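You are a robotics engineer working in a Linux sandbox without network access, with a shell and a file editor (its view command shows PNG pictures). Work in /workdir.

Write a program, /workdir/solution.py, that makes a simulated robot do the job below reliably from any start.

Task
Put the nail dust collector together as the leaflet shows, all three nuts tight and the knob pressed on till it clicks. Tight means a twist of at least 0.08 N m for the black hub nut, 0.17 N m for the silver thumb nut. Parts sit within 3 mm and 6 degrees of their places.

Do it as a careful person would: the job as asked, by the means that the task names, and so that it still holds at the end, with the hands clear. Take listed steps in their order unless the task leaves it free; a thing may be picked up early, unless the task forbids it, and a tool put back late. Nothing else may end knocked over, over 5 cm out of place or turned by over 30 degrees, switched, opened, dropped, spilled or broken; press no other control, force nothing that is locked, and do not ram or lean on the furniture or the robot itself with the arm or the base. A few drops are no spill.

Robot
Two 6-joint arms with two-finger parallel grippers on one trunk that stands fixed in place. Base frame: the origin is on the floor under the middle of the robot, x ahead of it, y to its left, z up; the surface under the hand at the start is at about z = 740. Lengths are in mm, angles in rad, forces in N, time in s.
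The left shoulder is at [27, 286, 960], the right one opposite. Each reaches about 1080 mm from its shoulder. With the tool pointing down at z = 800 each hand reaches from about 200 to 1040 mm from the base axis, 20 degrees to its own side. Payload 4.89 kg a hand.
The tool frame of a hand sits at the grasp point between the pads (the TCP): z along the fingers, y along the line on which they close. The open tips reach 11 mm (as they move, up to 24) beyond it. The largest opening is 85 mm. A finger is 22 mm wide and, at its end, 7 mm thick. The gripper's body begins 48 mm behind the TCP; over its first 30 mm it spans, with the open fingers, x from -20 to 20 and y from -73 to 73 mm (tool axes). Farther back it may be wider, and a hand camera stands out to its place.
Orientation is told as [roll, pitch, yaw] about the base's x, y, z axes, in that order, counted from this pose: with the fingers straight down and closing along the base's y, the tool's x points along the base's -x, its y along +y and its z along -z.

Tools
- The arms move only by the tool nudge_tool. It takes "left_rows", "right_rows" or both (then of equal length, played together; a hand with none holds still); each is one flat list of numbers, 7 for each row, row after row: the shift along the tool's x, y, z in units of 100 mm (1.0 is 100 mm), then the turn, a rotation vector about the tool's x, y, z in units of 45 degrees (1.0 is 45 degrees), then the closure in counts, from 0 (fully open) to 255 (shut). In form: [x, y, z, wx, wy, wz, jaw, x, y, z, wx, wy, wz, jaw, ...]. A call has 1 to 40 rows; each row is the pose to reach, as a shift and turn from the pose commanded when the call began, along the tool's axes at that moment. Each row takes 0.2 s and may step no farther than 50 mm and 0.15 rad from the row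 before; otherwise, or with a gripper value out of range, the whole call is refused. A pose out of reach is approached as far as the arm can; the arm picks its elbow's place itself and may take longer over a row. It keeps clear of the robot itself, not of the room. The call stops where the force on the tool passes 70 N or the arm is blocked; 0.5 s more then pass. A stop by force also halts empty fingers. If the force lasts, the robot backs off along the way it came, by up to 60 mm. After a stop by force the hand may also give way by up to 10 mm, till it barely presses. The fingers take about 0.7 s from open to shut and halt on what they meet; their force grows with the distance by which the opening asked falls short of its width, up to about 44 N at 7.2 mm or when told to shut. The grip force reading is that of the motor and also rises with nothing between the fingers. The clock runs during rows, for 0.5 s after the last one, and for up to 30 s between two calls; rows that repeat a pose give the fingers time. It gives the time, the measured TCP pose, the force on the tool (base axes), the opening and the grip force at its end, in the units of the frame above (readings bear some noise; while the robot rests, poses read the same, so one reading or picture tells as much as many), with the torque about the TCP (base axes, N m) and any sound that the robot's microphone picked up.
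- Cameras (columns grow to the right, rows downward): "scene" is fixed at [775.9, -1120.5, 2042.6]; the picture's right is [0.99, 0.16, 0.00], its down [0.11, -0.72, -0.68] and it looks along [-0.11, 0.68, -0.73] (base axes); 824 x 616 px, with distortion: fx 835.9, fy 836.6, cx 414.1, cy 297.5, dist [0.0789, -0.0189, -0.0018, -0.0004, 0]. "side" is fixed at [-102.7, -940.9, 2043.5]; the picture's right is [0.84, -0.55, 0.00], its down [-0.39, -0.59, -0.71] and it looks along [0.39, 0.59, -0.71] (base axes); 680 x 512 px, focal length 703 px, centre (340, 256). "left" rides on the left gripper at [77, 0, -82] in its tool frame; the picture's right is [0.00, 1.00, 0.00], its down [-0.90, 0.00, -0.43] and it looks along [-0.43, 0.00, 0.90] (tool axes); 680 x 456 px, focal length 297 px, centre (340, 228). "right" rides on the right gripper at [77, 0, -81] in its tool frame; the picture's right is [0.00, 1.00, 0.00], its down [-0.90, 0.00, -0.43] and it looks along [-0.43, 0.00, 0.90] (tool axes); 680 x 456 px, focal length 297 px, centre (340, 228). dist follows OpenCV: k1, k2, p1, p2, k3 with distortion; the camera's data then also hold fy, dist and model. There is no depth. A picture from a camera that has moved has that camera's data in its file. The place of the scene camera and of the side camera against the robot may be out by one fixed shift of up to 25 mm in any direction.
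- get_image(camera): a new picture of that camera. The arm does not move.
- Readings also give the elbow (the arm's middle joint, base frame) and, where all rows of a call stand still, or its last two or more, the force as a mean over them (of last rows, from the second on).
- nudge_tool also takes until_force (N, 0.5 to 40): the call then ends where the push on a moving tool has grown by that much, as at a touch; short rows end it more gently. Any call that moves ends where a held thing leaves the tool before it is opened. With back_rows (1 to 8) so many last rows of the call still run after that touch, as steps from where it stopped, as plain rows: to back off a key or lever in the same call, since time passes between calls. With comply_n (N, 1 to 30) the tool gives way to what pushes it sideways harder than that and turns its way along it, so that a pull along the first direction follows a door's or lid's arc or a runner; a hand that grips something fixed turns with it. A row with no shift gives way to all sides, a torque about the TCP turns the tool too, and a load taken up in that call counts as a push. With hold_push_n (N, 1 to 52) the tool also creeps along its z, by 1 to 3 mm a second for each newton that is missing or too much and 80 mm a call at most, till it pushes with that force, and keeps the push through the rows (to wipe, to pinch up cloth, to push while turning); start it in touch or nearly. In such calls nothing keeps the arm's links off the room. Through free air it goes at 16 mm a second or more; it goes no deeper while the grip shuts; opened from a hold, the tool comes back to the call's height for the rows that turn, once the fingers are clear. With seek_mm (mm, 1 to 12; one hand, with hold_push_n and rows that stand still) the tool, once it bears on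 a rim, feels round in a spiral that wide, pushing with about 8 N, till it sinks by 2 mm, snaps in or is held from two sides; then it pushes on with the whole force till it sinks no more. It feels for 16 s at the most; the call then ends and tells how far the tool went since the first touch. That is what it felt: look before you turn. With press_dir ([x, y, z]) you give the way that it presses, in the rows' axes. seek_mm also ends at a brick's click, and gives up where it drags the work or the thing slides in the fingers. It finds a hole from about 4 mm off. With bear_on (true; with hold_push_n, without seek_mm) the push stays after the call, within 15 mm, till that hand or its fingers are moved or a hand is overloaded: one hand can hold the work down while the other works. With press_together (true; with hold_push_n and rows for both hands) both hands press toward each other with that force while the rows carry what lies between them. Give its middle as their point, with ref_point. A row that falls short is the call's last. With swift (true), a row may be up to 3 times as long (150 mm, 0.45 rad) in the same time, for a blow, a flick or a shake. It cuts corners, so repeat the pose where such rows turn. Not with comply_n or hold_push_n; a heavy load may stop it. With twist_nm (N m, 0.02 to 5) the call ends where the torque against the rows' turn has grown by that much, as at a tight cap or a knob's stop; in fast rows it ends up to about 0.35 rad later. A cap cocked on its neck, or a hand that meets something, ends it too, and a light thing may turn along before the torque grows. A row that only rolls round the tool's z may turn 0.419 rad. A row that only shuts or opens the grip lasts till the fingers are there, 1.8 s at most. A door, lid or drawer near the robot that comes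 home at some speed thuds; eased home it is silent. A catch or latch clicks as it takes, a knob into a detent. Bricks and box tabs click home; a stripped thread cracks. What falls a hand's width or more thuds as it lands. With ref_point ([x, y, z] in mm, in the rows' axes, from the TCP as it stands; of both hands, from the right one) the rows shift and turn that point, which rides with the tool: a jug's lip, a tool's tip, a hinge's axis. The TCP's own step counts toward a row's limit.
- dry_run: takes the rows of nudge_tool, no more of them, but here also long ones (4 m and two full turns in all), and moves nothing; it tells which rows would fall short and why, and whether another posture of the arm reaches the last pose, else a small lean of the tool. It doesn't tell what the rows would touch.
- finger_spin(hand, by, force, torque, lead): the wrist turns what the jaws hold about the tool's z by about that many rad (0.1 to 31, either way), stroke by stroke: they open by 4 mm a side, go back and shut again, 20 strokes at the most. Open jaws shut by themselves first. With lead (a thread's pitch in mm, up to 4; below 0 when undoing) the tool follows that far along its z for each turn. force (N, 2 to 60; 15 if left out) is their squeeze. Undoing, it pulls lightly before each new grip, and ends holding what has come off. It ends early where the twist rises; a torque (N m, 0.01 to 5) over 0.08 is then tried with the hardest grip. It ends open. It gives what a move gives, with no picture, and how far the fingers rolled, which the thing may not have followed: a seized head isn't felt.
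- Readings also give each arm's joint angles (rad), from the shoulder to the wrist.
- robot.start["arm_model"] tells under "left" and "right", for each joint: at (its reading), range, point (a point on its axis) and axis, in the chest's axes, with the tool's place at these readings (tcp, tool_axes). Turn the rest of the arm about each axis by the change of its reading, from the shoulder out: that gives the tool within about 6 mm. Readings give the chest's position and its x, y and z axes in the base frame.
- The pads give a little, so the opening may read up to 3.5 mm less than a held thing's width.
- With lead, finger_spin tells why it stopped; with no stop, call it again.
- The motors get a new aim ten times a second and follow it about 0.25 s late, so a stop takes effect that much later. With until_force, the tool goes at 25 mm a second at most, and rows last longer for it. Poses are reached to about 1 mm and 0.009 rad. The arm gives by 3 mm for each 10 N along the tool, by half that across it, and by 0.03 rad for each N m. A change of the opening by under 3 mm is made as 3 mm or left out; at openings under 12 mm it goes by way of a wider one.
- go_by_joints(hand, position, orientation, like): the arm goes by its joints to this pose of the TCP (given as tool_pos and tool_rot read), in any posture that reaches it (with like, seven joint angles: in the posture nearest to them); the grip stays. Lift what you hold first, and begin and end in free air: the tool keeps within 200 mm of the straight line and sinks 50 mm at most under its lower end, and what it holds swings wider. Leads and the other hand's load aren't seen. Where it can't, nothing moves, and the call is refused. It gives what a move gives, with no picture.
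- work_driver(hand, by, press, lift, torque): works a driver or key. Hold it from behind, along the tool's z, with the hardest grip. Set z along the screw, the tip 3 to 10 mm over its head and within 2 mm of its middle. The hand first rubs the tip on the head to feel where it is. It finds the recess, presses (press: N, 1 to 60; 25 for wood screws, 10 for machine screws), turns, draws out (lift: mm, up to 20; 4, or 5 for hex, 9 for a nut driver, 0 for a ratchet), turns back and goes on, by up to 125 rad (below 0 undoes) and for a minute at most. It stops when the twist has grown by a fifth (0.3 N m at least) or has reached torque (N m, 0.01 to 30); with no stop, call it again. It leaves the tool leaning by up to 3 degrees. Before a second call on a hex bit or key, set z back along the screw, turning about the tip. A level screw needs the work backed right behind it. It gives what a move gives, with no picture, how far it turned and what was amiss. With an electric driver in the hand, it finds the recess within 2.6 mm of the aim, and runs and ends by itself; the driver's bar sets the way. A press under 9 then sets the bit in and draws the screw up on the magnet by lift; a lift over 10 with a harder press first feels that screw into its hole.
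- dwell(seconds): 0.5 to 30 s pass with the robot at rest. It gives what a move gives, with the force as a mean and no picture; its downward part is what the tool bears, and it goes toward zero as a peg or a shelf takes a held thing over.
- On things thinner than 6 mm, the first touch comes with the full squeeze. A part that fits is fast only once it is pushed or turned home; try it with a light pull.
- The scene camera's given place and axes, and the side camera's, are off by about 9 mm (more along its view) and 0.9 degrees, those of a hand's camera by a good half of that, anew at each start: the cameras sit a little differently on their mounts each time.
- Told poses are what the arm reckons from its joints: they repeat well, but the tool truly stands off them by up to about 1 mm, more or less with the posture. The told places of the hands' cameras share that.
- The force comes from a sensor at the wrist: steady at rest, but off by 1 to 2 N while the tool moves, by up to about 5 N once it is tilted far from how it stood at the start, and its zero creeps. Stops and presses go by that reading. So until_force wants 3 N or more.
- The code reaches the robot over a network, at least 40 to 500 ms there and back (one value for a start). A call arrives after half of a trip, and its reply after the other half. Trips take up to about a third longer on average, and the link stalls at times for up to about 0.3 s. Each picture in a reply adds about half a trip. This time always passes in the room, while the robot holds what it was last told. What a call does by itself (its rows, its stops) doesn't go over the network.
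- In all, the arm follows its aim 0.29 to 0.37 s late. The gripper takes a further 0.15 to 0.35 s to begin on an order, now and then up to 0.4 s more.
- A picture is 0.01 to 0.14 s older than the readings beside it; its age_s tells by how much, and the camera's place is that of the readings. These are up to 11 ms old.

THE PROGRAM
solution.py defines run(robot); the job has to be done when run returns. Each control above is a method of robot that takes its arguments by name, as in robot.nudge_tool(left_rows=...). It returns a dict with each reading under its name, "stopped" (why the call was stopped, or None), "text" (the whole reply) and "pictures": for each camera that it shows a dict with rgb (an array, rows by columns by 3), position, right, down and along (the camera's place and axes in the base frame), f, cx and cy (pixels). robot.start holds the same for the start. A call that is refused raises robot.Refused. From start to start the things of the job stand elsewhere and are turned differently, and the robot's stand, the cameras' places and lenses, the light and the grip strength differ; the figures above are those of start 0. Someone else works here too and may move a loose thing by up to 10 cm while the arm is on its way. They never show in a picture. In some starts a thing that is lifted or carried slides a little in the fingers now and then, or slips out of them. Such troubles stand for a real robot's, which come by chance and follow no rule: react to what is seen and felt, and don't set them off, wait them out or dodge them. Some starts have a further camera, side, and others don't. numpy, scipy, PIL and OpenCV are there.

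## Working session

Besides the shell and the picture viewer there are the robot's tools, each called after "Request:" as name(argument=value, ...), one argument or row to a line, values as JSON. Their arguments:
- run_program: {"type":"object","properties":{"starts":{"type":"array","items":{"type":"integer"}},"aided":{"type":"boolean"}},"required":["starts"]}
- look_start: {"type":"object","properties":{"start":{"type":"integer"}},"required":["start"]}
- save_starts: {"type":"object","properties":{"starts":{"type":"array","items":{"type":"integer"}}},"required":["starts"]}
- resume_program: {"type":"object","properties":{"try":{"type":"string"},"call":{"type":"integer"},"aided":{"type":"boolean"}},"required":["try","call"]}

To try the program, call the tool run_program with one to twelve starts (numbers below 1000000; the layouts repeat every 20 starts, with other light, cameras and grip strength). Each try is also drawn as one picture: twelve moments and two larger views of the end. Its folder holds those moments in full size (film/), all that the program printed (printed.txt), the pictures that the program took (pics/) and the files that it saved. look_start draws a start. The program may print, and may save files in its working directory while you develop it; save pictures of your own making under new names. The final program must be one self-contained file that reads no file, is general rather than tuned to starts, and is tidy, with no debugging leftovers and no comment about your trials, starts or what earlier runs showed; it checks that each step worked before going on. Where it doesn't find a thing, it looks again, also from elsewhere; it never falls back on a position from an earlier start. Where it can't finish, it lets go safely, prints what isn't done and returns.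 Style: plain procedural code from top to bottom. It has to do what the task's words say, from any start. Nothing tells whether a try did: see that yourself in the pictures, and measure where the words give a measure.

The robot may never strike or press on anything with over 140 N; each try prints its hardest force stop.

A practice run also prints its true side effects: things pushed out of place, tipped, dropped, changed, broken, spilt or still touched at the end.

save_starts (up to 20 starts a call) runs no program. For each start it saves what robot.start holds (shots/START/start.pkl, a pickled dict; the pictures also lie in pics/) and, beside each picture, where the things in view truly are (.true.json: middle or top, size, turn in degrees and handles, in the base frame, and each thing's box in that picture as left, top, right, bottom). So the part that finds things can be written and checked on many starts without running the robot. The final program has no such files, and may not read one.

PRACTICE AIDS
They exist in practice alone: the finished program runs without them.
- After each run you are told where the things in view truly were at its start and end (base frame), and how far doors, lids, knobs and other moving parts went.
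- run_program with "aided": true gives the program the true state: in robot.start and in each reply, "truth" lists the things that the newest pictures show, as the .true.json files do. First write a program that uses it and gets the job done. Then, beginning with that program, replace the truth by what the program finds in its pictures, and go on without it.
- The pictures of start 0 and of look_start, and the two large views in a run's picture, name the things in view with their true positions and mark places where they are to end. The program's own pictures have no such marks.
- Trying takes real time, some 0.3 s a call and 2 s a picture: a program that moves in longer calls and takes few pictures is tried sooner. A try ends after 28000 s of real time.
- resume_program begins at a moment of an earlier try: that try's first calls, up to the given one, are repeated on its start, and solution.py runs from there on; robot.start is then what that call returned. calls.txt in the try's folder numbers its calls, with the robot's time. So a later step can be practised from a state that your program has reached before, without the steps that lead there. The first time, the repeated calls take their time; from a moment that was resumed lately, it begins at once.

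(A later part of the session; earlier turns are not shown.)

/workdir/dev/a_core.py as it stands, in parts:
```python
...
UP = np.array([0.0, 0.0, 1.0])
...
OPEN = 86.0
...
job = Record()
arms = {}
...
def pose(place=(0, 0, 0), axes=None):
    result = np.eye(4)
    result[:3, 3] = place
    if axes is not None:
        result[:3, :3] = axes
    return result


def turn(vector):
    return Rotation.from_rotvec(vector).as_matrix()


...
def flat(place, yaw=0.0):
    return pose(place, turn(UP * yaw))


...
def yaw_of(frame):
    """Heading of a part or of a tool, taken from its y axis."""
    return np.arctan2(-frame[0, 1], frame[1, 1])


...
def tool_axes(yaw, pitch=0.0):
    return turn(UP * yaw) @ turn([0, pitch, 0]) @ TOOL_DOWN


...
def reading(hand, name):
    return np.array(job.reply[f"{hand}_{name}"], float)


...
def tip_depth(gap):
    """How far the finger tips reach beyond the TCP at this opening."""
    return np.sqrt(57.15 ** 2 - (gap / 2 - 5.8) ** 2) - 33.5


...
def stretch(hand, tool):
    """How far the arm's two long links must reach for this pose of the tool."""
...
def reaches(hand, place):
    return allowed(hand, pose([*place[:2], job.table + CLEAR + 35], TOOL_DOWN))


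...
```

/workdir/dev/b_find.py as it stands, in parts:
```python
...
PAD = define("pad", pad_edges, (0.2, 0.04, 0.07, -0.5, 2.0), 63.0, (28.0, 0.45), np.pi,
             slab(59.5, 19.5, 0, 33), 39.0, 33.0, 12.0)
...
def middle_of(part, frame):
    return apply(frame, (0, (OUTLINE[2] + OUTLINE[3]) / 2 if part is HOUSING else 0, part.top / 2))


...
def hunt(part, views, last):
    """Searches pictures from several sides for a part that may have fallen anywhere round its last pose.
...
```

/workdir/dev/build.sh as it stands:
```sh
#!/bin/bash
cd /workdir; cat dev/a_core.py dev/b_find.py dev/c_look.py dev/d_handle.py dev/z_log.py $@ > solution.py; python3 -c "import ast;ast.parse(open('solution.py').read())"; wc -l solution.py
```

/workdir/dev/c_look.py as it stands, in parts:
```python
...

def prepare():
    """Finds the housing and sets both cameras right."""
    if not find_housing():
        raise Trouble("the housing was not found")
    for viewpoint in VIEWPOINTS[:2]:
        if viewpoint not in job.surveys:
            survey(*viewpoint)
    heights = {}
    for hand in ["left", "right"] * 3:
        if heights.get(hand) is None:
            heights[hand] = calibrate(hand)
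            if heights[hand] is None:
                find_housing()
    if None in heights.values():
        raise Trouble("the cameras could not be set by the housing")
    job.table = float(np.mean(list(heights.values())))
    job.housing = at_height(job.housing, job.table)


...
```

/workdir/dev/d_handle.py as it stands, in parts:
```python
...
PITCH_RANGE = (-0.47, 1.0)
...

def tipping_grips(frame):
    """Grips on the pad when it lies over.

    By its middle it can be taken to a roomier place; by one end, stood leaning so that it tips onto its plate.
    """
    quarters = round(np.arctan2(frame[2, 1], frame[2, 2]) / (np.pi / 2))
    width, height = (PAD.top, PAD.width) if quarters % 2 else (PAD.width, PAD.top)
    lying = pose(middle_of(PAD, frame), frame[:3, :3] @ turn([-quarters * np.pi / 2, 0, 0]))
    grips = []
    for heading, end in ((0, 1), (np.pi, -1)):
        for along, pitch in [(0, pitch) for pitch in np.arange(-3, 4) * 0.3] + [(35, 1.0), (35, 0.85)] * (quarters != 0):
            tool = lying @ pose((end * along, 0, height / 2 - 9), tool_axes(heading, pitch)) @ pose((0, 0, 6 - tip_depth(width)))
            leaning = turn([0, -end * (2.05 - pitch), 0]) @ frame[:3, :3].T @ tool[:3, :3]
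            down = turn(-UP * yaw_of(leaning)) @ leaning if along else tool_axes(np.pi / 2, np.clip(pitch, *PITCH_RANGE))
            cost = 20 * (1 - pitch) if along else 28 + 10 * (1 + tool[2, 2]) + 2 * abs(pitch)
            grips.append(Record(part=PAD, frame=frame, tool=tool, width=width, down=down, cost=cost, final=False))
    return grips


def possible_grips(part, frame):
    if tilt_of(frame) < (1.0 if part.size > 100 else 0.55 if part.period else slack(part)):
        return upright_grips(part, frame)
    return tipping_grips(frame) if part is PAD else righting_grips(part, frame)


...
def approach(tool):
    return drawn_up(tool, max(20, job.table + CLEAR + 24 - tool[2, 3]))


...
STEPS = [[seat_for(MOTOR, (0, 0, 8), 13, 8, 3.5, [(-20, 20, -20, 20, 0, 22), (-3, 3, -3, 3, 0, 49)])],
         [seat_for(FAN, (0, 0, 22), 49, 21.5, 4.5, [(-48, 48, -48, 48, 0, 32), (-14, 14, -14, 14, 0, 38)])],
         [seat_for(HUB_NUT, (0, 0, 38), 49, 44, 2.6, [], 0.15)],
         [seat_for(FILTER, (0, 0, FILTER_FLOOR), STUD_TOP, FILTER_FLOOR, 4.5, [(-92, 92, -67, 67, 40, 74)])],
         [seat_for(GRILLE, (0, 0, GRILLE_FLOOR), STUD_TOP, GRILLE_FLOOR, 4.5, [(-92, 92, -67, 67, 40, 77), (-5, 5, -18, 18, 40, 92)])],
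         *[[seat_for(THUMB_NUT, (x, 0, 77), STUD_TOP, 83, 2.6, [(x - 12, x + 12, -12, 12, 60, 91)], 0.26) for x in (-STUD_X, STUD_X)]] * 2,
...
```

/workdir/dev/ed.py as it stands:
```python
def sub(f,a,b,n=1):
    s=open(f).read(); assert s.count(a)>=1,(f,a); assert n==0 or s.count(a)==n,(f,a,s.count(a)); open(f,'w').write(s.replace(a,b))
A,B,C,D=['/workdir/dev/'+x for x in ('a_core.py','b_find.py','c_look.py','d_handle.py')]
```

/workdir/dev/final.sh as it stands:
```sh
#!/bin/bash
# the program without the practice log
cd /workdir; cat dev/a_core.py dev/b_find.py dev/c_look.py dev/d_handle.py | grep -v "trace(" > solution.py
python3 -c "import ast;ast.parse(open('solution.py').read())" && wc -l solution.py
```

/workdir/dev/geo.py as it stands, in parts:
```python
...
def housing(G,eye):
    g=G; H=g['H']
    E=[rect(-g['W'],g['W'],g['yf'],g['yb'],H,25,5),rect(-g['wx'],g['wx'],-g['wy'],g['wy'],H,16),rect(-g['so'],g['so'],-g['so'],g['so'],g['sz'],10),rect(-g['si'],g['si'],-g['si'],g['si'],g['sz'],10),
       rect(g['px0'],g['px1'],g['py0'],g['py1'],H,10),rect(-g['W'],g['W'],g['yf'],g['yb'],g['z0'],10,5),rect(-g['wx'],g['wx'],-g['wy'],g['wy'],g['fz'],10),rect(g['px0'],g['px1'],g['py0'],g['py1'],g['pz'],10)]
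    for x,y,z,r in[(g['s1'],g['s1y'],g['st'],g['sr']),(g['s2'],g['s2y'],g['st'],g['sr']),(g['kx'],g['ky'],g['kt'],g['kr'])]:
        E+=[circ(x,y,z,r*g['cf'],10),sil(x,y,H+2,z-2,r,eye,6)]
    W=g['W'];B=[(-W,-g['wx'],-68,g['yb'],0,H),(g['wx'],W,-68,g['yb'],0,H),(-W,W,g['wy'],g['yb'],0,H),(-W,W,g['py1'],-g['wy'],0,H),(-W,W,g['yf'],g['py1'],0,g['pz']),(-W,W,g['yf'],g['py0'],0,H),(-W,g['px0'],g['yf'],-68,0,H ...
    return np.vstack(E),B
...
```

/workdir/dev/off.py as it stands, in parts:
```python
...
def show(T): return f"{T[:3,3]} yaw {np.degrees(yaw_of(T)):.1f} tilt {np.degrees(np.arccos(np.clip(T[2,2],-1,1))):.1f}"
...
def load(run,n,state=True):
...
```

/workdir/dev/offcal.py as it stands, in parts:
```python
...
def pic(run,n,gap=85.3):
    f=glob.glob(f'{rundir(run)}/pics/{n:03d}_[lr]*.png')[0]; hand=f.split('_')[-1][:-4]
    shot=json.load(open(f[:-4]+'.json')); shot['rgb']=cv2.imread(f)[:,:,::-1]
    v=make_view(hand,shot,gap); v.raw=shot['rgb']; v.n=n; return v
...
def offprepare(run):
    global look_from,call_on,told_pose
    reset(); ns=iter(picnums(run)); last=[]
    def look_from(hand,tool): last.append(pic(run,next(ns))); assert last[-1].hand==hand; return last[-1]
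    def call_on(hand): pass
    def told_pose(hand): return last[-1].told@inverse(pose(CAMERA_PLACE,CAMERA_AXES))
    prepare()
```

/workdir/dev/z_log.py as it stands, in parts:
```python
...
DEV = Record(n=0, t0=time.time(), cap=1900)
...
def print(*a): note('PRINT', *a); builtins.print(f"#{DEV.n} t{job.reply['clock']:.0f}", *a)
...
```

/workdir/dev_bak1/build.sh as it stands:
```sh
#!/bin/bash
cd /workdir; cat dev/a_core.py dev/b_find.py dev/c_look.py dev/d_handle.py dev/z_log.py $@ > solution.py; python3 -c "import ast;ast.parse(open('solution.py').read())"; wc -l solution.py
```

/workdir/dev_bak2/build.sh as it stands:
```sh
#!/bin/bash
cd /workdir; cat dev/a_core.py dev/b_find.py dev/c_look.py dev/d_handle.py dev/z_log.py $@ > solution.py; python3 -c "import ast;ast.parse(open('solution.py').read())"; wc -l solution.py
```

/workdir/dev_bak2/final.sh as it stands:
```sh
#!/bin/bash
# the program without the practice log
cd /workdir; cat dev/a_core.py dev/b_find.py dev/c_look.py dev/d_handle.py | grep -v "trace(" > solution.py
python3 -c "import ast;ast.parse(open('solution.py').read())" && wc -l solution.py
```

```bash
cd /workdir && cat dev/offcal.py dev/off.py dev/t18.py dev/v.py dev/k.sh dev/pl.sh; cat > dev/t39.py <<'EOF'
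exec(open('/workdir/dev/offcal.py').read())
run='015_start208'; offprepare(run); job.taken=[st[0] for st in STEPS[:5]]+STEPS[5]+STEPS[7]
ns,last=((435,437,439),flat((830,-60,850),-.9))
V=[pic(run,n) for n in ns]; T,m=hunt(PAD,V,last); print(show(T),middle_of(PAD,T),m)
print(arms['right'].shoulder, job.housing[:3,3], reaches('right',T[:3,3]), reaches('left',T[:3,3]))
for g in possible_grips(PAD,T):
    print(g.tool[:3,3], 'yaw %.2f'%yaw_of(g.tool), g.tool[:3,2], 'stretch %.0f %.0f'%(stretch('right',g.tool),stretch('right',approach(g.tool))), g.cost)
EOF
python3 dev/t39.py
```

```text
# offline state for a run of the clean build: replays its first pictures through prepare()
exec(open('/workdir/dev/off.py').read())
def pic(run,n,gap=85.3):
    f=glob.glob(f'{rundir(run)}/pics/{n:03d}_[lr]*.png')[0]; hand=f.split('_')[-1][:-4]
    shot=json.load(open(f[:-4]+'.json')); shot['rgb']=cv2.imread(f)[:,:,::-1]
    v=make_view(hand,shot,gap); v.raw=shot['rgb']; v.n=n; return v
def picnums(run): return [int(os.path.basename(f)[:3]) for f in sorted(glob.glob(f'{rundir(run)}/pics/*_[lr]*.png')) if os.path.basename(f)[:3]!='000']
def offprepare(run):
    global look_from,call_on,told_pose
    reset(); ns=iter(picnums(run)); last=[]
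    def look_from(hand,tool): last.append(pic(run,next(ns))); assert last[-1].hand==hand; return last[-1]
    def call_on(hand): pass
    def told_pose(hand): return last[-1].told@inverse(pose(CAMERA_PLACE,CAMERA_AXES))
    prepare()
import pickle,json,sys,glob,time,os,re
for f in sorted(glob.glob('/workdir/dev/[a-y]_*.py')): exec(compile(open(f).read(),f,'exec'))
sys.path.insert(0,'/workdir/dev')
from mont import mont
np.set_printoptions(precision=2, suppress=True, linewidth=220, legacy='1.25')
cv2.setNumThreads(1)
PARTS={p.name:p for p in (HOUSING,MOTOR,FAN,HUB_NUT,FILTER,GRILLE,THUMB_NUT,KNOB,PAD)}
NAMES={'collector housing':HOUSING,'fan motor':MOTOR,'fan wheel':FAN,'black hub nut':HUB_NUT,'pleated filter':FILTER,'grille':GRILLE,'silver thumb nut':THUMB_NUT,'speed knob':KNOB,'wrist pad':PAD}
def reset():
    job.taken=[];job.table=740.;job.surveys={};job.shaft=np.zeros(3);job.emptied=[];job.misses=[];job.dead_ends=[];job.left_at=job.held=job.housing=None
    for h,s in (('left',1),('right',-1)): arms[h]=Record(bias=np.zeros(3),gap=OPEN,mount=np.eye(4),camera_place=CAMERA_PLACE,aim=np.eye(4),balance=None,side=s,shoulder=np.array([60,420.*s,960]))
reset()
def show(T): return f"{T[:3,3]} yaw {np.degrees(yaw_of(T)):.1f} tilt {np.degrees(np.arccos(np.clip(T[2,2],-1,1))):.1f}"
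def trace(what,T,s): print(what,show(T),f'{s:.2f}')
def rundir(run): return run if os.path.isdir(run) else sorted(glob.glob(f'/workdir/runs/*{run}'))[-1]
def load(run,n,state=True):
    d=pickle.load(open(f'{rundir(run)}/v{n:03d}.pkl','rb'))
    if state:
        reset()
        for h,a in d['arms'].items(): vars(arms[h]).update(a)
        j=dict(d.get('job') or dict(fitted=d['fitted']))
        j['taken']=[min((x for st in STEPS for x in st if x.part.name==n_),key=lambda x:apart(x.place,p)) for n_,p in j.get('taken',[])]; j['surveys']={}
        if j.get('held'): j['held']=Record(**dict(j['held'],part=PARTS[j['held']['part']]))
        vars(job).update(j)
    shot=dict(d['shot'],rgb=cv2.imdecode(d['shot']['rgb'],1)[:,:,::-1])
    v=make_view(d['hand'],shot,d['gap']); v.raw=shot['rgb']; v.d=d; v.n=n; return v
def overlay(v,items,zoom=3,pad=30,crop=True,gain=1.0,hide=None):
    im=cv2.resize(np.clip(v.raw[:,:,::-1]*gain,0,255).astype(np.uint8),None,fx=zoom,fy=zoom,interpolation=cv2.INTER_CUBIC); allp=[]
    for model,T in items:
        pts,px,nr,sh=seen_edges(model,T,v)
        if len(px)<2: continue
        o,c=find_edges(v,px,nr,sh,2)
        for p,oo,cc in zip(px,o,c):
            q=(p+.5)*zoom-.5; cv2.circle(im,(int(q[0]*16),int(q[1]*16)),int(16*max(1,zoom/3)),(0,255,0) if abs(oo)<.9 and cc>4 else (0,0,255),-1,16,4)
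        allp.append(px)
    if crop and allp:
        a=np.vstack(allp); lo=np.maximum(a.min(0)-pad,0)*zoom; hi=(a.max(0)+pad)*zoom
        im=im[int(lo[1]):int(hi[1]),int(lo[0]):int(hi[0])]
    return np.ascontiguousarray(im[::-1,::-1])
def logviews(run):
    out=[];tag='survey';k=0
    for l in open(f'{rundir(run)}/log.txt'):
        if l.startswith('CLOSE'): tag=l.strip()[6:];k=0
        elif l.startswith('calib'): tag='calib'
        elif ' look ' in l:
            n=int(l.split()[0][1:]); out.append((n,tag,k)); k+=1
    return out
exec(open('/workdir/dev/off.py').read())
C=pickle.load(open('/workdir/dev/cases.pkl','rb'))
a=sys.argv[1:]; verbose='-v' in a; a=[x for x in a if x!='-v']
if not verbose: trace=lambda *a:None
ids=eval(a[0]) if a else range(len(C))
def centre(part,T):
    h=part.hull; return apply(T,(0,0,(h[:,2].max()+h[:,2].min())/2))
for i in ids:
    c=C[i]; part=PARTS[c['part']]; V=[load(c['run'],n) for n in c['ns'][:3]]; job.misses=[]; t=time.time()
    T,s=hunt(part,V,c['last']); e=np.linalg.norm(centre(part,T)-c['centre']); dt=np.degrees(tilt_of(T))-c['tilt']
    print('OK ' if e<4 and abs(dt)<10 else 'BAD',i,c['part'],c['centre'],c['tilt'],'=>',centre(part,T).round(),f"tilt {np.degrees(tilt_of(T)):.0f} merit {s:.2f} rest {resting(part,T):.2f} {time.time()-t:.0f}s",flush=True)
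    pickle.dump(T,open(f'/tmp/case{i}.pkl','wb'))
# v.py run n1 n2 ... [-z zoom] [-c x y z] : raw views, optionally cropped round a base-frame point
import sys
exec(open('/workdir/dev/off.py').read())
a=sys.argv[1:]; run=a.pop(0); zoom=1;c=None;r=60;cols=3
if '-z' in a: i=a.index('-z'); zoom=float(a[i+1]); del a[i:i+2]
if '-r' in a: i=a.index('-r'); r=int(a[i+1]); del a[i:i+2]
if '-k' in a: i=a.index('-k'); cols=int(a[i+1]); del a[i:i+2]
if '-c' in a: i=a.index('-c'); c=np.array(a[i+1:i+4],float); del a[i:i+4]
ims=[]
for n in a:
    v=load(run,int(n)); im=np.ascontiguousarray(v.raw[:,:,::-1])
    if c is not None:
        p=project(v,c).astype(int); im=cv2.copyMakeBorder(im,r,r,r,r,cv2.BORDER_CONSTANT); p=np.clip(p,0,[679,455]); im=im[p[1]:p[1]+2*r,p[0]:p[0]+2*r]
    im=cv2.resize(im,None,fx=zoom,fy=zoom,interpolation=cv2.INTER_CUBIC)[::-1,::-1].copy()
    cv2.putText(im,str(n),(4,16),0,.5,(0,255,255),1); ims.append(im)
mont(ims,'/workdir/dev/m1.png',cols,1)
#!/bin/bash
# k.sh run from to : key lines only
f=$(ls -d /workdir/runs/*$1 | tail -1)/log.txt
awk -v a=${2:-0} -v b=${3:-9999} '/^  #/{n=substr($1,2)+0} n>=a && n<=b {
 if ($0 ~ /TRUE/) { t=$0; sub(/.*look [a-z]+ /,"",t); gsub(/\.0/,"",t); if (t!=last) print "#" n, t; last=t }
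 else if ($0 ~ /stopped|heard/) print
 else if ($0 !~ /^  #|^sighting|^guess|^housing|^calib|^ |^level/) print n, $0 }' $f | sed -e "s/'//g; s/the force on the tool changed by as much as was asked; the commanded pose now lies on the row.*/TOUCH/; s/(right hand)//; s/(left hand)//; s/  */ /g; s/\[ /[/g; s/ \]/]/g; s/, /,/g; s/; the commanded.*//" | cut -c1-${4:-170}
#!/bin/bash
# pl.sh run from to : compact log
f=/workdir/runs/$1/log.txt; [ -f $f ] || f=/workdir/runs/$1/printed.txt
awk -v a=${2:-0} -v b=${3:-9999} '/^  #/{n=substr($1,2)+0} n>=a && n<=b' $f | grep -v '^\.\.\.' | sed -e "s/'//g; s/_rows//g; s/the force on the tool changed by as much as was asked; the commanded pose now lies on the row.*/TOUCH/; s/(right hand)//; s/(left hand)//; s/  */ /g; s/\[ /[/g; s/ \]/]/g; s/, /,/g; s/nudge //" | cut -c1-${4:-260}
calibrated left [643.31  33.99 740.23] yaw 177.1 tilt 0.0 0.93
calibrated right [643.8   33.18 740.14] yaw 177.4 tilt 0.0 0.92
hunt credit 1.00 [860.1  -38.85 777.73] yaw -64.5 tilt 165.6 0.99
[860.1  -38.85 777.73] yaw -64.5 tilt 165.6 [856.39 -40.61 761.75] 0.9875457882881165
[  60. -420.  960.] [643.8   33.18 740.19] True False
[865.7  -50.05 778.63] yaw 2.02 [-0.48  0.64 -0.6 ] stretch 854 883 33.78036031902078
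[864.92 -46.55 781.79] yaw 2.02 [-0.43  0.42 -0.8 ] stretch 849 881 31.206813769778798
[863.54 -42.44 783.8 ] yaw 2.02 [-0.34  0.16 -0.93] stretch 847 881 29.347274740765894
[861.67 -38.1  784.49] yaw 2.02 [-0.22 -0.11 -0.97] stretch 846 879 28.31425410222015
[859.47 -33.91 783.8 ] yaw 2.02 [-0.09 -0.37 -0.93] stretch 845 877 29.34643229813863
[857.16 -30.25 781.79] yaw 2.02 [ 0.06 -0.6  -0.8 ] stretch 843 873 31.205204137415155
[854.92 -27.45 778.63] yaw 2.02 [ 0.2  -0.77 -0.6 ] stretch 842 869 33.77812728058591
[839.17   4.85 777.38] yaw 2.02 [ 0.24 -0.82 -0.52] stretch 852 878 0.0
[840.22   3.75 779.23] yaw 2.02 [ 0.18 -0.75 -0.64] stretch 851 879 3.0000000000000004
[854.92 -27.45 778.63] yaw -1.13 [ 0.2  -0.77 -0.6 ] stretch 842 869 33.77812728058591
[857.16 -30.25 781.79] yaw -1.13 [ 0.06 -0.6  -0.8 ] stretch 843 873 31.205204137415155
[859.47 -33.91 783.8 ] yaw -1.13 [-0.09 -0.37 -0.93] stretch 845 877 29.34643229813863
[861.67 -38.1  784.49] yaw -1.13 [-0.22 -0.11 -0.97] stretch 846 879 28.31425410222015
[863.54 -42.44 783.8 ] yaw -1.13 [-0.34  0.16 -0.93] stretch 847 881 29.347274740765894
[864.92 -46.55 781.79] yaw -1.13 [-0.43  0.42 -0.8 ] stretch 849 881 31.206813769778798
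[865.7  -50.05 778.63] yaw -1.13 [-0.48  0.64 -0.6 ] stretch 854 883 33.78036031902078
[880.86 -82.62 777.37] yaw -1.13 [-0.48  0.7  -0.52] stretch 868 896 0.0
[880.67 -81.12 779.22] yaw -1.13 [-0.47  0.61 -0.64] stretch 863 892 3.0000000000000004
```

```bash
cd /workdir && ls runs/015_start208 && cat runs/015_start208/printed.txt | tail -30 && sed -n 400,445p runs/015_start208/calls.txt | cut -c1-200
```

```text
calls.txt
film
film.png
pics
printed.txt
solution.py
motor: fitted
fan: fitted
hub nut: fitted
filter: it slipped out of the fingers
filter: fitted
grille: fitted
thumb nut: fitted
thumb nut: fitted
knob: fitted
pad: it slipped out of the fingers
Stopped: the pad was not found.  Not done: pad
400 889.2 s nudge_tool
401 889.4 s get_image
402 891.9 s nudge_tool
403 895.9 s nudge_tool
404 897.5 s nudge_tool
405 897.6 s get_image
406 899.4 s nudge_tool
407 900.9 s nudge_tool
408 906.2 s nudge_tool
409 907.1 s nudge_tool
410 912.2 s nudge_tool
411 913.5 s nudge_tool
412 914.8 s nudge_tool
413 915.9 s nudge_tool
414 917.3 s nudge_tool
415 917.5 s get_image
416 920.6 s nudge_tool
417 920.8 s get_image
418 924.9 s nudge_tool
419 925.1 s get_image
420 931.0 s nudge_tool
421 931.2 s get_image
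422 935.6 s nudge_tool
423 935.8 s get_image
424 938.1 s nudge_tool
425 938.3 s get_image
426 941.4 s nudge_tool
427 941.6 s get_image
428 945.3 s nudge_tool
429 947.7 s nudge_tool
430 947.9 s get_image
431 950.4 s nudge_tool
432 950.6 s get_image
433 952.6 s nudge_tool
434 952.8 s get_image
435 955.9 s nudge_tool
436 956.1 s get_image
437 960.2 s nudge_tool
438 960.4 s get_image
439 965.8 s nudge_tool
440 967.6 s nudge_tool
441 967.8 s get_image
442 970.5 s nudge_tool
443 970.6 s get_image
444 973.1 s nudge_tool
445 974.9 s nudge_tool
```

```bash
cd /workdir && python3 - <<'EOF'
exec(open('/workdir/dev/ed.py').read())
s=open(D).read()
i=s.index('def tipping_grips'); j=s.index('def possible_grips')
s=s[:i]+'''def tipping_grips(frame):
    """Grips on the pad when it lies over.

    By its middle it can be taken to a roomier place; by one end, stood leaning so that it tips onto its plate.
    """
    quarters = round(np.arctan2(frame[2, 1], frame[2, 2]) / (np.pi / 2))
    width, height = (PAD.top, PAD.width) if quarters % 2 else (PAD.width, PAD.top)
    lying = pose(middle_of(PAD, frame), frame[:3, :3] @ turn([-quarters * np.pi / 2, 0, 0]))
    levelled = flat(lying[:3, 3], np.arctan2(frame[1, 0], frame[0, 0]))
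    ways = [(lying, 0, pitch) for pitch in np.arange(-3, 4) * 0.3] + [(levelled, 0, pitch) for pitch in (-0.3, 0, 0.3)]
    grips = []
    for heading, end in ((0, 1), (np.pi, -1)):
        for body, along, pitch in ways + [(lying, 35, 1.0), (lying, 35, 0.85)] * (quarters != 0):
            tool = body @ pose((end * along, 0, height / 2 - 9), tool_axes(heading, pitch)) @ pose((0, 0, 6 - tip_depth(width)))
            leaning = turn([0, -end * (2.05 - pitch), 0]) @ frame[:3, :3].T @ tool[:3, :3]
            down = turn(-UP * yaw_of(leaning)) @ leaning if along else tool_axes(np.pi / 2, np.clip(pitch, *PITCH_RANGE))
            cost = 20 * (1 - pitch) if along else 28 + 10 * (1 + tool[2, 2]) + 2 * abs(pitch) + 8 * (body is levelled)
            grips.append(Record(part=PAD, frame=frame, tool=tool, width=width, down=down, cost=cost, final=False))
    return grips


'''+s[j:]
open(D,'w').write(s)
EOF
python3 dev/t38.py
cat > dev/mkresume.py <<'EOF'
# mkresume.py run nsteps_done [left_at x y z] : writes dev/zz_resume.py, which restores the calibration of a clean-build run
exec(open('/workdir/dev/offcal.py').read())
run=sys.argv[1]; done=int(sys.argv[2]); offprepare(run)
L=lambda a:repr(np.asarray(a).tolist())
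left='flat((%s,%s,%s),%s)'%tuple(sys.argv[3:7]) if len(sys.argv)>3 else 'None'
open('/workdir/dev/zz_resume.py','w').write(f'''

def prepare():
    job.table={job.table}; job.housing=np.array({L(job.housing)})
    arms['left'].mount=np.array({L(arms['left'].mount)}); arms['right'].mount=np.array({L(arms['right'].mount)})
    arms['left'].balance=np.array({L(arms['left'].balance)}); arms['right'].balance=np.array({L(arms['right'].balance)})
    job.taken=[s for k,st in enumerate(ALL[:{done}]) for s in (st if k==5 else [] if k==6 else st[:1])]
    for h in arms: arms[h].parked=abs(reading(h,'tool_pos')[1])>400; arms[h].gap=min(OPEN,float(reading(h,'finger_gap'))+1)
ALL=STEPS; STEPS=STEPS[{done}:]; DEV.cap=5000
_leads=leads; FIRST=[{left}]
def leads(part):
    if FIRST: job.left_at=FIRST.pop()
    return _leads(part)
''')
EOF
python3 dev/mkresume.py 015_start208 8 830 -60 850 -0.9 && bash dev/build.sh dev/zz_resume.py; sed -n 428,434p runs/015_start208/calls.txt
```

```text
calibrated left [643.31  33.99 740.23] yaw 177.1 tilt 0.0 0.93
calibrated right [643.8   33.18 740.14] yaw 177.4 tilt 0.0 0.92
hunt credit 1.00 [860.1  -38.85 777.73] yaw -64.5 tilt 165.6 0.99
[860.1  -38.85 777.73] yaw -64.5 tilt 165.6 [856.39 -40.61 761.75] 0.9875457882881165 13.7869234085083
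[860.13 -38.84 777.67] yaw -64.5 tilt 165.6 [856.43 -40.61 761.69] 0.9875213503837585 1.5172653198242188
grip: blocked 6.0 (min 0.0) gap 52.0 final False down [ 0.  0. -1.] [856.43 -40.61 785.17] yaw -64.5 tilt 180.0 37.13
[ 0.  0. -1.]
hunt credit 1.00 [ 632.12 -438.01  773.07] yaw 179.8 tilt 179.6 0.96
[ 632.12 -438.01  773.07] yaw 179.8 tilt 179.6 [ 632.18 -437.92  756.57] 0.962155818939209 14.328038692474365
[ 632.12 -438.02  773.08] yaw 179.8 tilt 179.6 [ 632.18 -437.92  756.58] 0.9621806740760803 1.474501132965088
grip: blocked 0.0 (min 0.0) gap 52.0 final False down [ 0.89  0.   -0.46] [ 680.57 -438.22  772.89] yaw -0.2 tilt 122.9 0.00
[-0.84  0.01 -0.54]
calibrated left [643.31  33.99 740.23] yaw 177.1 tilt 0.0 0.93
calibrated right [643.8   33.18 740.14] yaw 177.4 tilt 0.0 0.92
1791 solution.py
428 945.3 s nudge_tool
429 947.7 s nudge_tool
430 947.9 s get_image
431 950.4 s nudge_tool
432 950.6 s get_image
433 952.6 s nudge_tool
434 952.8 s get_image
```

Request:
resume_program(
  try="015_start208",
  call=433,
  aided=true,
)

```text
start 208: the program ran to its end; ended at 960 s after 3 calls; force stops 0; side effects: none; picture: runs/016_start208/film.png
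truly, at the start (base frame, mm): collector housing middle [645.0, 61.0, 784.0], turned 177.0 degrees; fan motor middle [653.0, -179.0, 768.0], turned 175.0 degrees; fan wheel middle [751.0, -158.0, 756.0], turned -89.0 degrees; pleated filter middle [841.0, 314.0, 758.0], turned 83.0 degrees; grille middle [621.0, 319.0, 757.0], turned -81.0 degrees; wrist pad middle [874.0, -153.0, 763.0], turned -63.0 degrees; black hub nut middle [634.0, -307.0, 750.0], turned -156.0 degrees; silver thumb nut middle [707.0, -262.0, 755.0], turned 91.0 degrees; silver thumb nut middle [840.0, -273.0, 755.0], turned 137.0 degrees; speed knob middle [618.0, -243.0, 756.0], turned -118.0 degrees; parts board middle [731.0, -193.0, 744.0], turned -89.0 degrees; parts board middle [760.0, 295.0, 744.0], turned -90.0 degrees
truly, at the end (base frame, mm): collector housing middle [645.0, 61.0, 784.0], turned 177.0 degrees; fan motor middle [643.0, 34.0, 768.0], turned 176.0 degrees; fan wheel middle [643.0, 33.0, 770.0], turned -175.0 degrees; pleated filter middle [643.0, 34.0, 804.0], turned 177.0 degrees; grille middle [644.0, 35.0, 823.0], turned -3.0 degrees; wrist pad middle [632.0, -437.0, 756.0], turned 0.0 degrees; black hub nut middle [643.0, 34.0, 785.0], turned 121.0 degrees; silver thumb nut middle [721.0, 29.0, 824.0], turned 79.0 degrees; silver thumb nut middle [565.0, 38.0, 824.0], turned 126.0 degrees; speed knob middle [583.0, 134.0, 803.0], turned -32.0 degrees; parts board middle [731.0, -193.0, 744.0], turned -89.0 degrees; dust collector leaflet middle [1034.0, 62.0, 873.0], turned -90.0 degrees; purple towel middle [768.0, 564.0, 763.0], its own corners [[690.0, 628.0, 743.0], [762.0, 511.0, 742.0], [879.0, 507.0, 743.0], [733.0, 646.0, 751.0]], 25% lying open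; parts board middle [760.0, 295.0, 744.0], turned -90.0 degrees
#3 t960   File "solution.py", line 711, in likeness |     levels = logs - (arm.balance + [red, 0, blue]).astype(np.float32) |                      ~~~~~~~~~~~~^~~~~~~~~~~~~~~~ | TypeError: unsupported operand type(s) for +: 'NoneType' and 'float'
#3 t960 real 3631 cpu 3
```

```bash
cd /workdir && sed -i "s/^    arms\['left'\].balance=.*$//" dev/mkresume.py && python3 dev/mkresume.py 015_start208 8 632 -437 740 0 && bash dev/build.sh dev/zz_resume.py; ls runs/015_start208/pics | tail -30 | tr '\n' ' '; tail -3 runs/015_start208/calls.txt
```

```text
calibrated left [643.31  33.99 740.23] yaw 177.1 tilt 0.0 0.93
calibrated right [643.8   33.18 740.14] yaw 177.4 tilt 0.0 0.92
1791 solution.py
496_right.json 496_right.png 499_left.json 499_left.png 501_left.json 501_left.png 504_right.json 504_right.png 506_right.json 506_right.png 508_right.json 508_right.png 512_left.json 512_left.png 514_left.json 514_left.png 516_left.json 516_left.png 518_left.json 518_left.png 520_left.json 520_left.png 523_right.json 523_right.png 525_right.json 525_right.png 528_left.json 528_left.png 530_left.json 530_left.png 475 1027.6 s nudge_tool
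476 1027.8 s get_image
477 1029.8 s nudge_tool
```

Request:
resume_program(
  try="015_start208",
  call=433,
  aided=true,
)

```text
start 208: the program ran to its end; ended at 1238 s after 114 calls; force stops 0; side effects: none; picture: runs/017_start208/film.png
truly, at the start (base frame, mm): collector housing middle [645.0, 61.0, 784.0], turned 177.0 degrees; fan motor middle [653.0, -179.0, 768.0], turned 175.0 degrees; fan wheel middle [751.0, -158.0, 756.0], turned -89.0 degrees; pleated filter middle [841.0, 314.0, 758.0], turned 83.0 degrees; grille middle [621.0, 319.0, 757.0], turned -81.0 degrees; wrist pad middle [874.0, -153.0, 763.0], turned -63.0 degrees; black hub nut middle [634.0, -307.0, 750.0], turned -156.0 degrees; silver thumb nut middle [707.0, -262.0, 755.0], turned 91.0 degrees; silver thumb nut middle [840.0, -273.0, 755.0], turned 137.0 degrees; speed knob middle [618.0, -243.0, 756.0], turned -118.0 degrees; parts board middle [731.0, -193.0, 744.0], turned -89.0 degrees; parts board middle [760.0, 295.0, 744.0], turned -90.0 degrees
truly, at the end (base frame, mm): collector housing middle [645.0, 61.0, 784.0], turned 177.0 degrees; pleated filter middle [643.0, 34.0, 804.0], turned 177.0 degrees; grille middle [644.0, 35.0, 823.0], turned -3.0 degrees; wrist pad middle [673.0, 130.0, 803.0], turned -3.0 degrees; silver thumb nut middle [721.0, 29.0, 824.0], turned 79.0 degrees; silver thumb nut middle [565.0, 38.0, 824.0], turned 126.0 degrees; speed knob middle [583.0, 134.0, 803.0], turned -32.0 degrees; purple towel middle [768.0, 564.0, 763.0], its own corners [[690.0, 628.0, 743.0], [762.0, 511.0, 742.0], [879.0, 507.0, 743.0], [733.0, 646.0, 751.0]], 25% lying open; parts board middle [760.0, 295.0, 744.0], turned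 -90.0 degrees
#48 t1085 pad: it slipped out of the fingers
#113 t1232 pad: fitted
#113 t1232 The dust collector is put together.
#114 t1238 real 736 cpu 60
```

```bash
cd /workdir && bash dev/k.sh 017_start208 0 999 190 | grep -v "^[0-9]* hunt" | head -90
```

```text
 STEP pad 0
#3 TRUE [632,-437,756] yaw 0 tilt 180
7 first fit [632.47 -434.78 744.51] yaw -1.2 tilt 6.6 0.54
7 three views [632.07 -437.94 773.43] yaw 179.8 tilt 179.6 0.96
11 five views [631.98 -437.93 773.36] yaw 179.7 tilt 179.9 0.98
15 grip: blocked 0.0 (min 0.0) gap 52.0 final False down [0.89 0. -0.46] [680.43 -438.15 773.07] yaw -0.3 tilt 122.8 0.00
#19 TRUE [632,-438,757] yaw -1 tilt 180
19 taken [26.88 0. 40.87] seen [26.96 0.01 40.08] [26.96 0.01 40.08] yaw -179.9 tilt 57.6 -0.30
 #24 t1036.4 r 23r until_force=4 p[676. -515.7 834.3] y0 e[0.2 0.3 9.8] F[1.4,0.7,0.4] Mz0.02 g38.7/46.1 stopped in row 23 : TOUCH
#29 TRUE [679,-516,756] yaw -180 tilt 0
33 first fit [678.31 -516.07 740.13] yaw 0.4 tilt 0.4 0.98
37 three views [678.51 -516.27 739.93] yaw 0.4 tilt 0.3 0.99
41 grip: blocked 0.0 (min 0.0) gap 52.0 final True down [0. 0. -1.] [678.52 -516.31 783.17] yaw 0.4 tilt 180.0 0.01
#45 TRUE [679,-516,757] yaw -180 tilt 0
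45 taken [0.48 0. 43.11] seen [0.75 0.02 42.16] [0.75 0.02 42.16] yaw -0.1 tilt 179.9 -0.30
 #48 t1085.1 r 27r p[676.5 -266.5 888.1] y-1 e[3.6 -395.7 -1.2] F[0.9,0.3,-1.7] Mz0.02 g24.3/1.6 heard: thud stopped in row 11 : the held thing left the tool
48 PRINT pad: it slipped out of the fingers
#53 TRUE [667,-393,759] yaw 139 tilt 90
57 first fit [673.67 -386.74 749.22] yaw 139.0 tilt 4.0 0.45
61 three views [656.35 -406.74 760.41] yaw -39.1 tilt 90.6 0.94
65 five views [656.39 -406.54 759.88] yaw -34.9 tilt 90.5 0.95
69 grip: blocked 0.0 (min 0.0) gap 46.0 final False down [0.54 0.42 -0.73] [704.28 -426.11 779.27] yaw -41.0 tilt 122.8 0.72
#73 TRUE [667,-394,760] yaw 138 tilt 90
73 taken [9.92 -16.5 51.94] seen [9.93 -16.52 52.12] [9.93 -16.52 52.12] yaw -90.1 tilt 90.1 -0.30
 #78 t1164.5 r 21r until_force=4 p[694.4 -540.5 842.9] y0 e[0.1 -0.1 10.3] F[0.8,-0.8,-0.7] Mz0.06 g32.7/46.8 stopped in row 21 : TOUCH
#83 TRUE [713,-559,756] yaw 90 tilt 0
87 first fit [712.79 -559.4 740.13] yaw 89.9 tilt 1.2 0.95
91 three views [712.57 -559.36 740.42] yaw 89.9 tilt 1.0 0.92
95 grip: blocked 0.0 (min 0.0) gap 52.0 final True down [0. 0. -1.] [712.8 -559.37 783.17] yaw 90.0 tilt 180.0 1.57
#100 TRUE [713,-559,757] yaw 90 tilt 0
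100 taken [-0.13 0. 43.31] seen [-0.04 0.07 42.27] [-0.04 0.07 42.27] yaw 0.0 tilt 179.5 0.30
#104 TRUE [673,129,862] yaw -3 tilt 0
104 slid 0.0 over 0.56 [672.2 129.08 846.92] yaw -2.9 tilt 0.6 0.56
 #106 t1221.7 r 5r until_force=5 p[672.4 129.6 834.] y-3 e[0.2 0.4 9.] F[0.0,0.6,-0.5] Mz0.01 g38.7/46.7 stopped in row 5 : TOUCH
106 try 0.0 0.0 left 3.5 of 6.0 [-24.43 -98.8 50.5] yaw 180.0 tilt 0.2 5.00
#111 TRUE [673,130,803] yaw -3 tilt 0
113 confirm [-24.59 -97.83 46.92] yaw 0.0 tilt 0.0 0.74
113 PRINT pad: fitted
113 PRINT The dust collector is put together.
114 PRINT real 736 cpu 60
```

View /workdir/runs/017_start208/film.png

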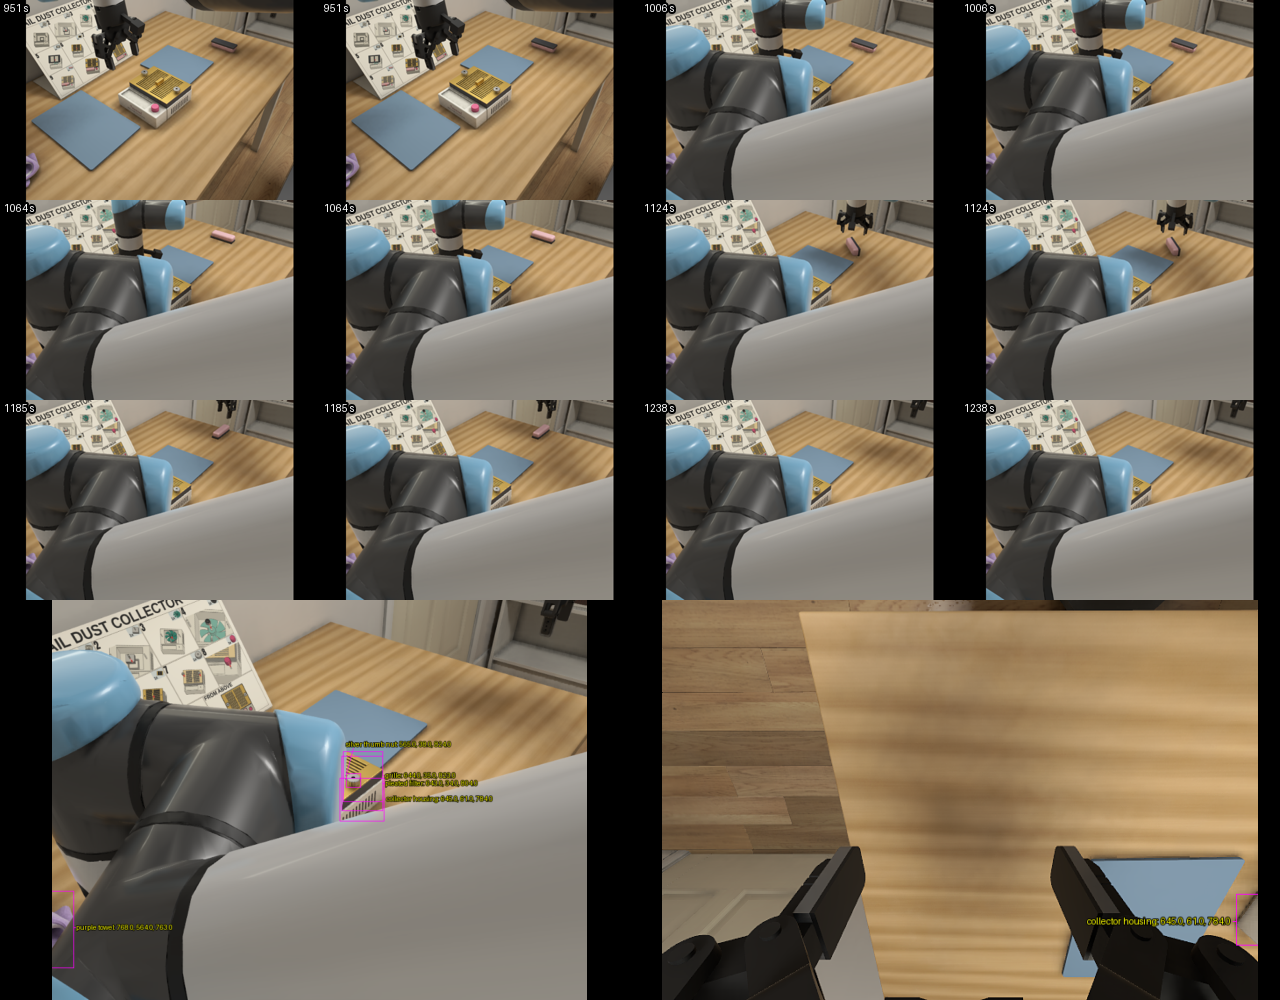

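```bash
cd /workdir && bash dev/final.sh && cp solution.py /tmp/cand1.py && cp dev/safe_014.py solution.py && (python3 dev/t18.py "range(0,109,2)" > /tmp/t18a.txt 2>&1 & python3 dev/t18.py "range(1,109,2)" > /tmp/t18b.txt 2>&1 & wait); cat /tmp/t18a.txt /tmp/t18b.txt | grep -c ^OK; cat /tmp/t18a.txt /tmp/t18b.txt | grep -v ^OK | sort -k2 -n
```

```text
1709 solution.py
Still running in the background as job /tmp/bash_jobs.1000/808cc46a6ba2 (pid 4655).
```

```bash
cd /workdir; cat /tmp/t18a.txt /tmp/t18b.txt | grep -c ^OK; cat /tmp/t18a.txt /tmp/t18b.txt | grep -v ^OK | sort -k2 -n; wc -l /tmp/t18?.txt
```

```text
68
BAD 17 thumb nut [ 714. -218.  755.] 0 => [ 670. -189.  755.] tilt 6 merit 0.80 rest 1.00 11s
BAD 19 thumb nut [579.  82. 830.] 90 => [587. -62. 763.] tilt 127 merit 0.57 rest 1.00 32s
BAD 57 fan [735. -60. 788.] 65 => [754. -40. 815.] tilt 48 merit 0.40 rest 0.89 4s
BAD 63 hub nut [712.  74. 759.] 90 => [725. 186. 758.] tilt 116 merit 0.48 rest 1.00 7s
  32 /tmp/t18a.txt
  40 /tmp/t18b.txt
  72 total
```

```bash
cd /workdir; cat /tmp/t18a.txt /tmp/t18b.txt | grep -c ^OK; cat /tmp/t18a.txt /tmp/t18b.txt | grep -v ^OK | sort -k2 -n; wc -l /tmp/t18?.txt; cat /tmp/t18a.txt /tmp/t18b.txt | grep " pad " | sort -k2 -n
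```

```text
87
BAD 17 thumb nut [ 714. -218.  755.] 0 => [ 670. -189.  755.] tilt 6 merit 0.80 rest 1.00 11s
BAD 19 thumb nut [579.  82. 830.] 90 => [587. -62. 763.] tilt 127 merit 0.57 rest 1.00 32s
BAD 57 fan [735. -60. 788.] 65 => [754. -40. 815.] tilt 48 merit 0.40 rest 0.89 4s
BAD 63 hub nut [712.  74. 759.] 90 => [725. 186. 758.] tilt 116 merit 0.48 rest 1.00 7s
BAD 66 fan [722. -89. 795.] 57 => [721. -86. 795.] tilt 29 merit 0.43 rest 1.00 6s
BAD 78 hub nut [703.   9. 773.] 125 => [697.   6. 777.] tilt 17 merit 0.44 rest 1.00 10s
BAD 83 thumb nut [670. -73. 751.] 44 => [ 698. -194.  755.] tilt 177 merit 0.58 rest 1.00 13s
BAD 84 thumb nut [663. -71. 750.] 41 => [781. -72. 753.] tilt 87 merit 0.67 rest 1.00 33s
BAD 85 filter [841. 244. 800.] 29 => [815. 136. 810.] tilt 43 merit 0.22 rest 0.98 103s
BAD 89 thumb nut [ 679. -258.  755.] 3 => [ 782. -318.  755.] tilt 3 merit 0.82 rest 1.00 16s
BAD 95 thumb nut [ -700. -1834.    13.] 90 => [835. -91. 751.] tilt 40 merit 0.45 rest 1.00 32s
BAD 97 thumb nut [707. -59. 747.] 180 => [833. -87. 755.] tilt 40 merit 0.53 rest 1.00 21s
  45 /tmp/t18a.txt
  54 /tmp/t18b.txt
  99 total
OK  28 pad [781. -12. 770.] 5 => [780. -12. 770.] tilt 6 merit 0.89 rest 1.00 57s
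OK  29 pad [635. 193. 803.] 0 => [635. 194. 805.] tilt 3 merit 0.76 rest 1.00 74s
OK  32 pad [607. -10. 810.] 0 => [608. -11. 811.] tilt 1 merit 0.81 rest 1.00 46s
OK  33 pad [594.  -2. 807.] 11 => [595.  -3. 807.] tilt 11 merit 0.79 rest 1.00 70s
OK  36 pad [ 756. -126.  764.] 15 => [ 757. -127.  764.] tilt 16 merit 0.84 rest 1.00 38s
OK  39 pad [720. -64. 810.] 0 => [720. -64. 811.] tilt 1 merit 0.93 rest 1.00 57s
OK  40 pad [699. -19. 803.] 0 => [698. -18. 805.] tilt 3 merit 0.90 rest 1.00 68s
OK  101 pad [698. 165. 803.] 0 => [697. 165. 804.] tilt 0 merit 0.70 rest 1.00 55s
```

```bash
cd /workdir && python3 - <<'EOF'
import pickle
C=pickle.load(open('dev/cases.pkl','rb'))
for i,c in enumerate(C):
    if c['part'] in ('fan','filter','grille') or i in (19,63,78,83,84,97): print(i,c['part'],c['run'].split('/')[-1],c['ns'],c['centre'],c['tilt'],c['last'][:3,3].round())
EOF
```

```text
2 fan 009_start1005 [125, 127, 129, 131, 133, 138, 140] [637.  86. 770.] 0 [636.  86. 847.]
6 fan 009_start1007 [115, 117, 119, 121, 123, 125, 127] [756. 136. 802.] 43 [762. 172. 845.]
7 fan 009_start1007 [183, 185, 187, 189, 191, 193, 195] [771. 155. 782.] 36 [763. 171. 846.]
13 filter 009_start2001 [49, 51, 53, 55, 57] [838. 353. 758.] 0 [819. 288. 845.]
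14 grille 009_start2001 [124, 126, 128, 130, 132, 134, 136] [675. 217. 793.] 23 [703. 155. 845.]
15 filter 009_start2002 [49, 51, 53, 55, 57, 59, 61] [683. 163. 804.] 0 [646.  79. 846.]
16 grille 009_start2002 [125, 127, 129, 131, 133, 138, 140] [646.  79. 823.] 0 [645.  79. 846.]
19 thumb nut 009_start2002 [224, 226, 228, 230, 232, 234, 236] [579.  82. 830.] 90 [570. 102. 846.]
20 filter 009_start2004 [49, 51, 53, 55, 57, 59, 61] [875. 188. 777.] 24 [725. 150. 846.]
21 filter 009_start2016 [49, 51, 53, 55, 57] [707. 348. 758.] 0 [683. 286. 845.]
22 grille 009_start2016 [99, 101, 103, 105, 107, 112, 114] [622. 155. 823.] 0 [621. 155. 846.]
41 grille 010_start44 [232, 234, 236] [634. 409. 757.] 0 [634. 409. 835.]
42 grille 010_start44 [420, 422, 424] [637. 411. 757.] 0 [637. 411. 749.]
47 fan 011_start66 [66, 68, 70] [ 733. -247.  756.] 0 [ 734. -247.  764.]
49 filter 012_start102 [145, 147, 149, 151, 153, 155, 157] [700. 174. 808.] 7 [671. 126. 847.]
50 fan 012_start107 [67, 69, 71] [693. -49. 756.] 0 [691. -49. 839.]
51 grille 012_start107 [193, 195, 197, 199, 201, 203, 205] [608. 380. 757.] 0 [644. 332. 845.]
52 grille 012_start112 [175, 177, 179, 181, 183] [672. 342. 757.] 0 [671. 341. 844.]
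53 grille 012_start112 [193, 195, 197, 199, 201] [672. 342. 757.] 0 [671. 342. 748.]
57 fan 013_start1021 [170, 172, 174, 176, 178, 180, 182] [735. -60. 788.] 65 [753.  -5. 846.]
60 fan 013_start1023 [157, 159, 161, 163, 165, 167, 169] [676. -14. 800.] 5 [670.  23. 847.]
61 fan 013_start1023 [182, 184, 186, 188, 190, 195, 197] [669.  22. 770.] 0 [669.  23. 847.]
63 hub nut 013_start1023 [243, 245, 247, 249, 251, 253, 255] [712.  74. 759.] 90 [670.  23. 847.]
66 fan 013_start1026 [136, 138, 140, 142, 144, 146, 148] [722. -89. 795.] 57 [722. -59. 846.]
67 fan 013_start1026 [179, 181, 183, 185, 187, 189, 191] [649. -74. 803.] 5 [699. -50. 846.]
74 fan 013_start1032 [175, 177, 179, 181, 183, 185, 187] [681.  20. 789.] 26 [665.  48. 847.]
75 fan 013_start1032 [221, 223, 225, 227, 229] [551. -10. 748.] 0 [605.  16. 846.]
76 fan 013_start1032 [241, 243, 245, 247, 249] [546.  -9. 748.] 0 [605.  17. 845.]
78 hub nut 013_start1032 [310, 312, 314, 316, 318, 320, 322] [703.   9. 773.] 125 [665.  46. 847.]
79 filter 013_start2020 [48, 50, 52, 54, 56, 58, 60] [718. 299. 758.] 0 [710. 257. 844.]
80 grille 013_start2020 [100, 102, 104, 106, 108, 110, 112] [626. 205. 797.] 26 [640. 133. 846.]
81 grille 013_start2020 [125, 127, 129, 131, 133, 135, 137] [667.  64. 832.] 5 [672.  44. 846.]
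83 thumb nut 013_start2020 [220, 222, 224, 226, 228, 230, 232] [670. -73. 751.] 44 [680. -34. 846.]
84 thumb nut 013_start2020 [285, 287, 289, 291, 293, 295, 297] [663. -71. 750.] 41 [680. -34. 846.]
85 filter 013_start2027 [48, 50, 52, 54, 56, 58, 60] [841. 244. 800.] 29 [765. 196. 846.]
86 filter 013_start2029 [48, 50, 52, 54, 56, 58, 60] [742. 177. 784.] 17 [721. 125. 846.]
87 grille 013_start2029 [101, 103, 105, 107, 109, 111, 113] [653.  11. 832.] 5 [657.  -6. 846.]
88 grille 013_start2029 [126, 128, 130, 132, 134, 139, 141] [657.  -7. 823.] 0 [657.  -6. 847.]
92 filter 013_start2035 [48, 50, 52, 54, 56, 58, 60] [724. 217. 785.] 17 [702. 162. 845.]
93 grille 013_start2035 [100, 102, 104, 106, 108, 110, 112] [564. 246. 757.] 0 [579. 218. 845.]
94 grille 013_start2035 [125, 127, 129, 131, 133, 135, 137] [601. 193. 797.] 27 [637. 115. 845.]
97 thumb nut 013_start2035 [249, 251, 253, 255, 257, 259, 261] [707. -59. 747.] 180 [686. -27. 845.]
```

```bash
cd /workdir && python3 dev/v.py 013_start1021 170 172 174 -c 735 -60 788 -r 130 -z 1.6 && cp dev/m1.png dev/m2.png && python3 dev/v.py 013_start1026 136 138 140 -c 722 -89 795 -r 130 -z 1.6 && python3 - <<'EOF'
import cv2,numpy as np
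a=cv2.imread('/workdir/dev/m2.png');b=cv2.imread('/workdir/dev/m1.png'); cv2.imwrite('/workdir/dev/m1.png',np.vstack([a,b]))
EOF
```

```text
(no output)
```

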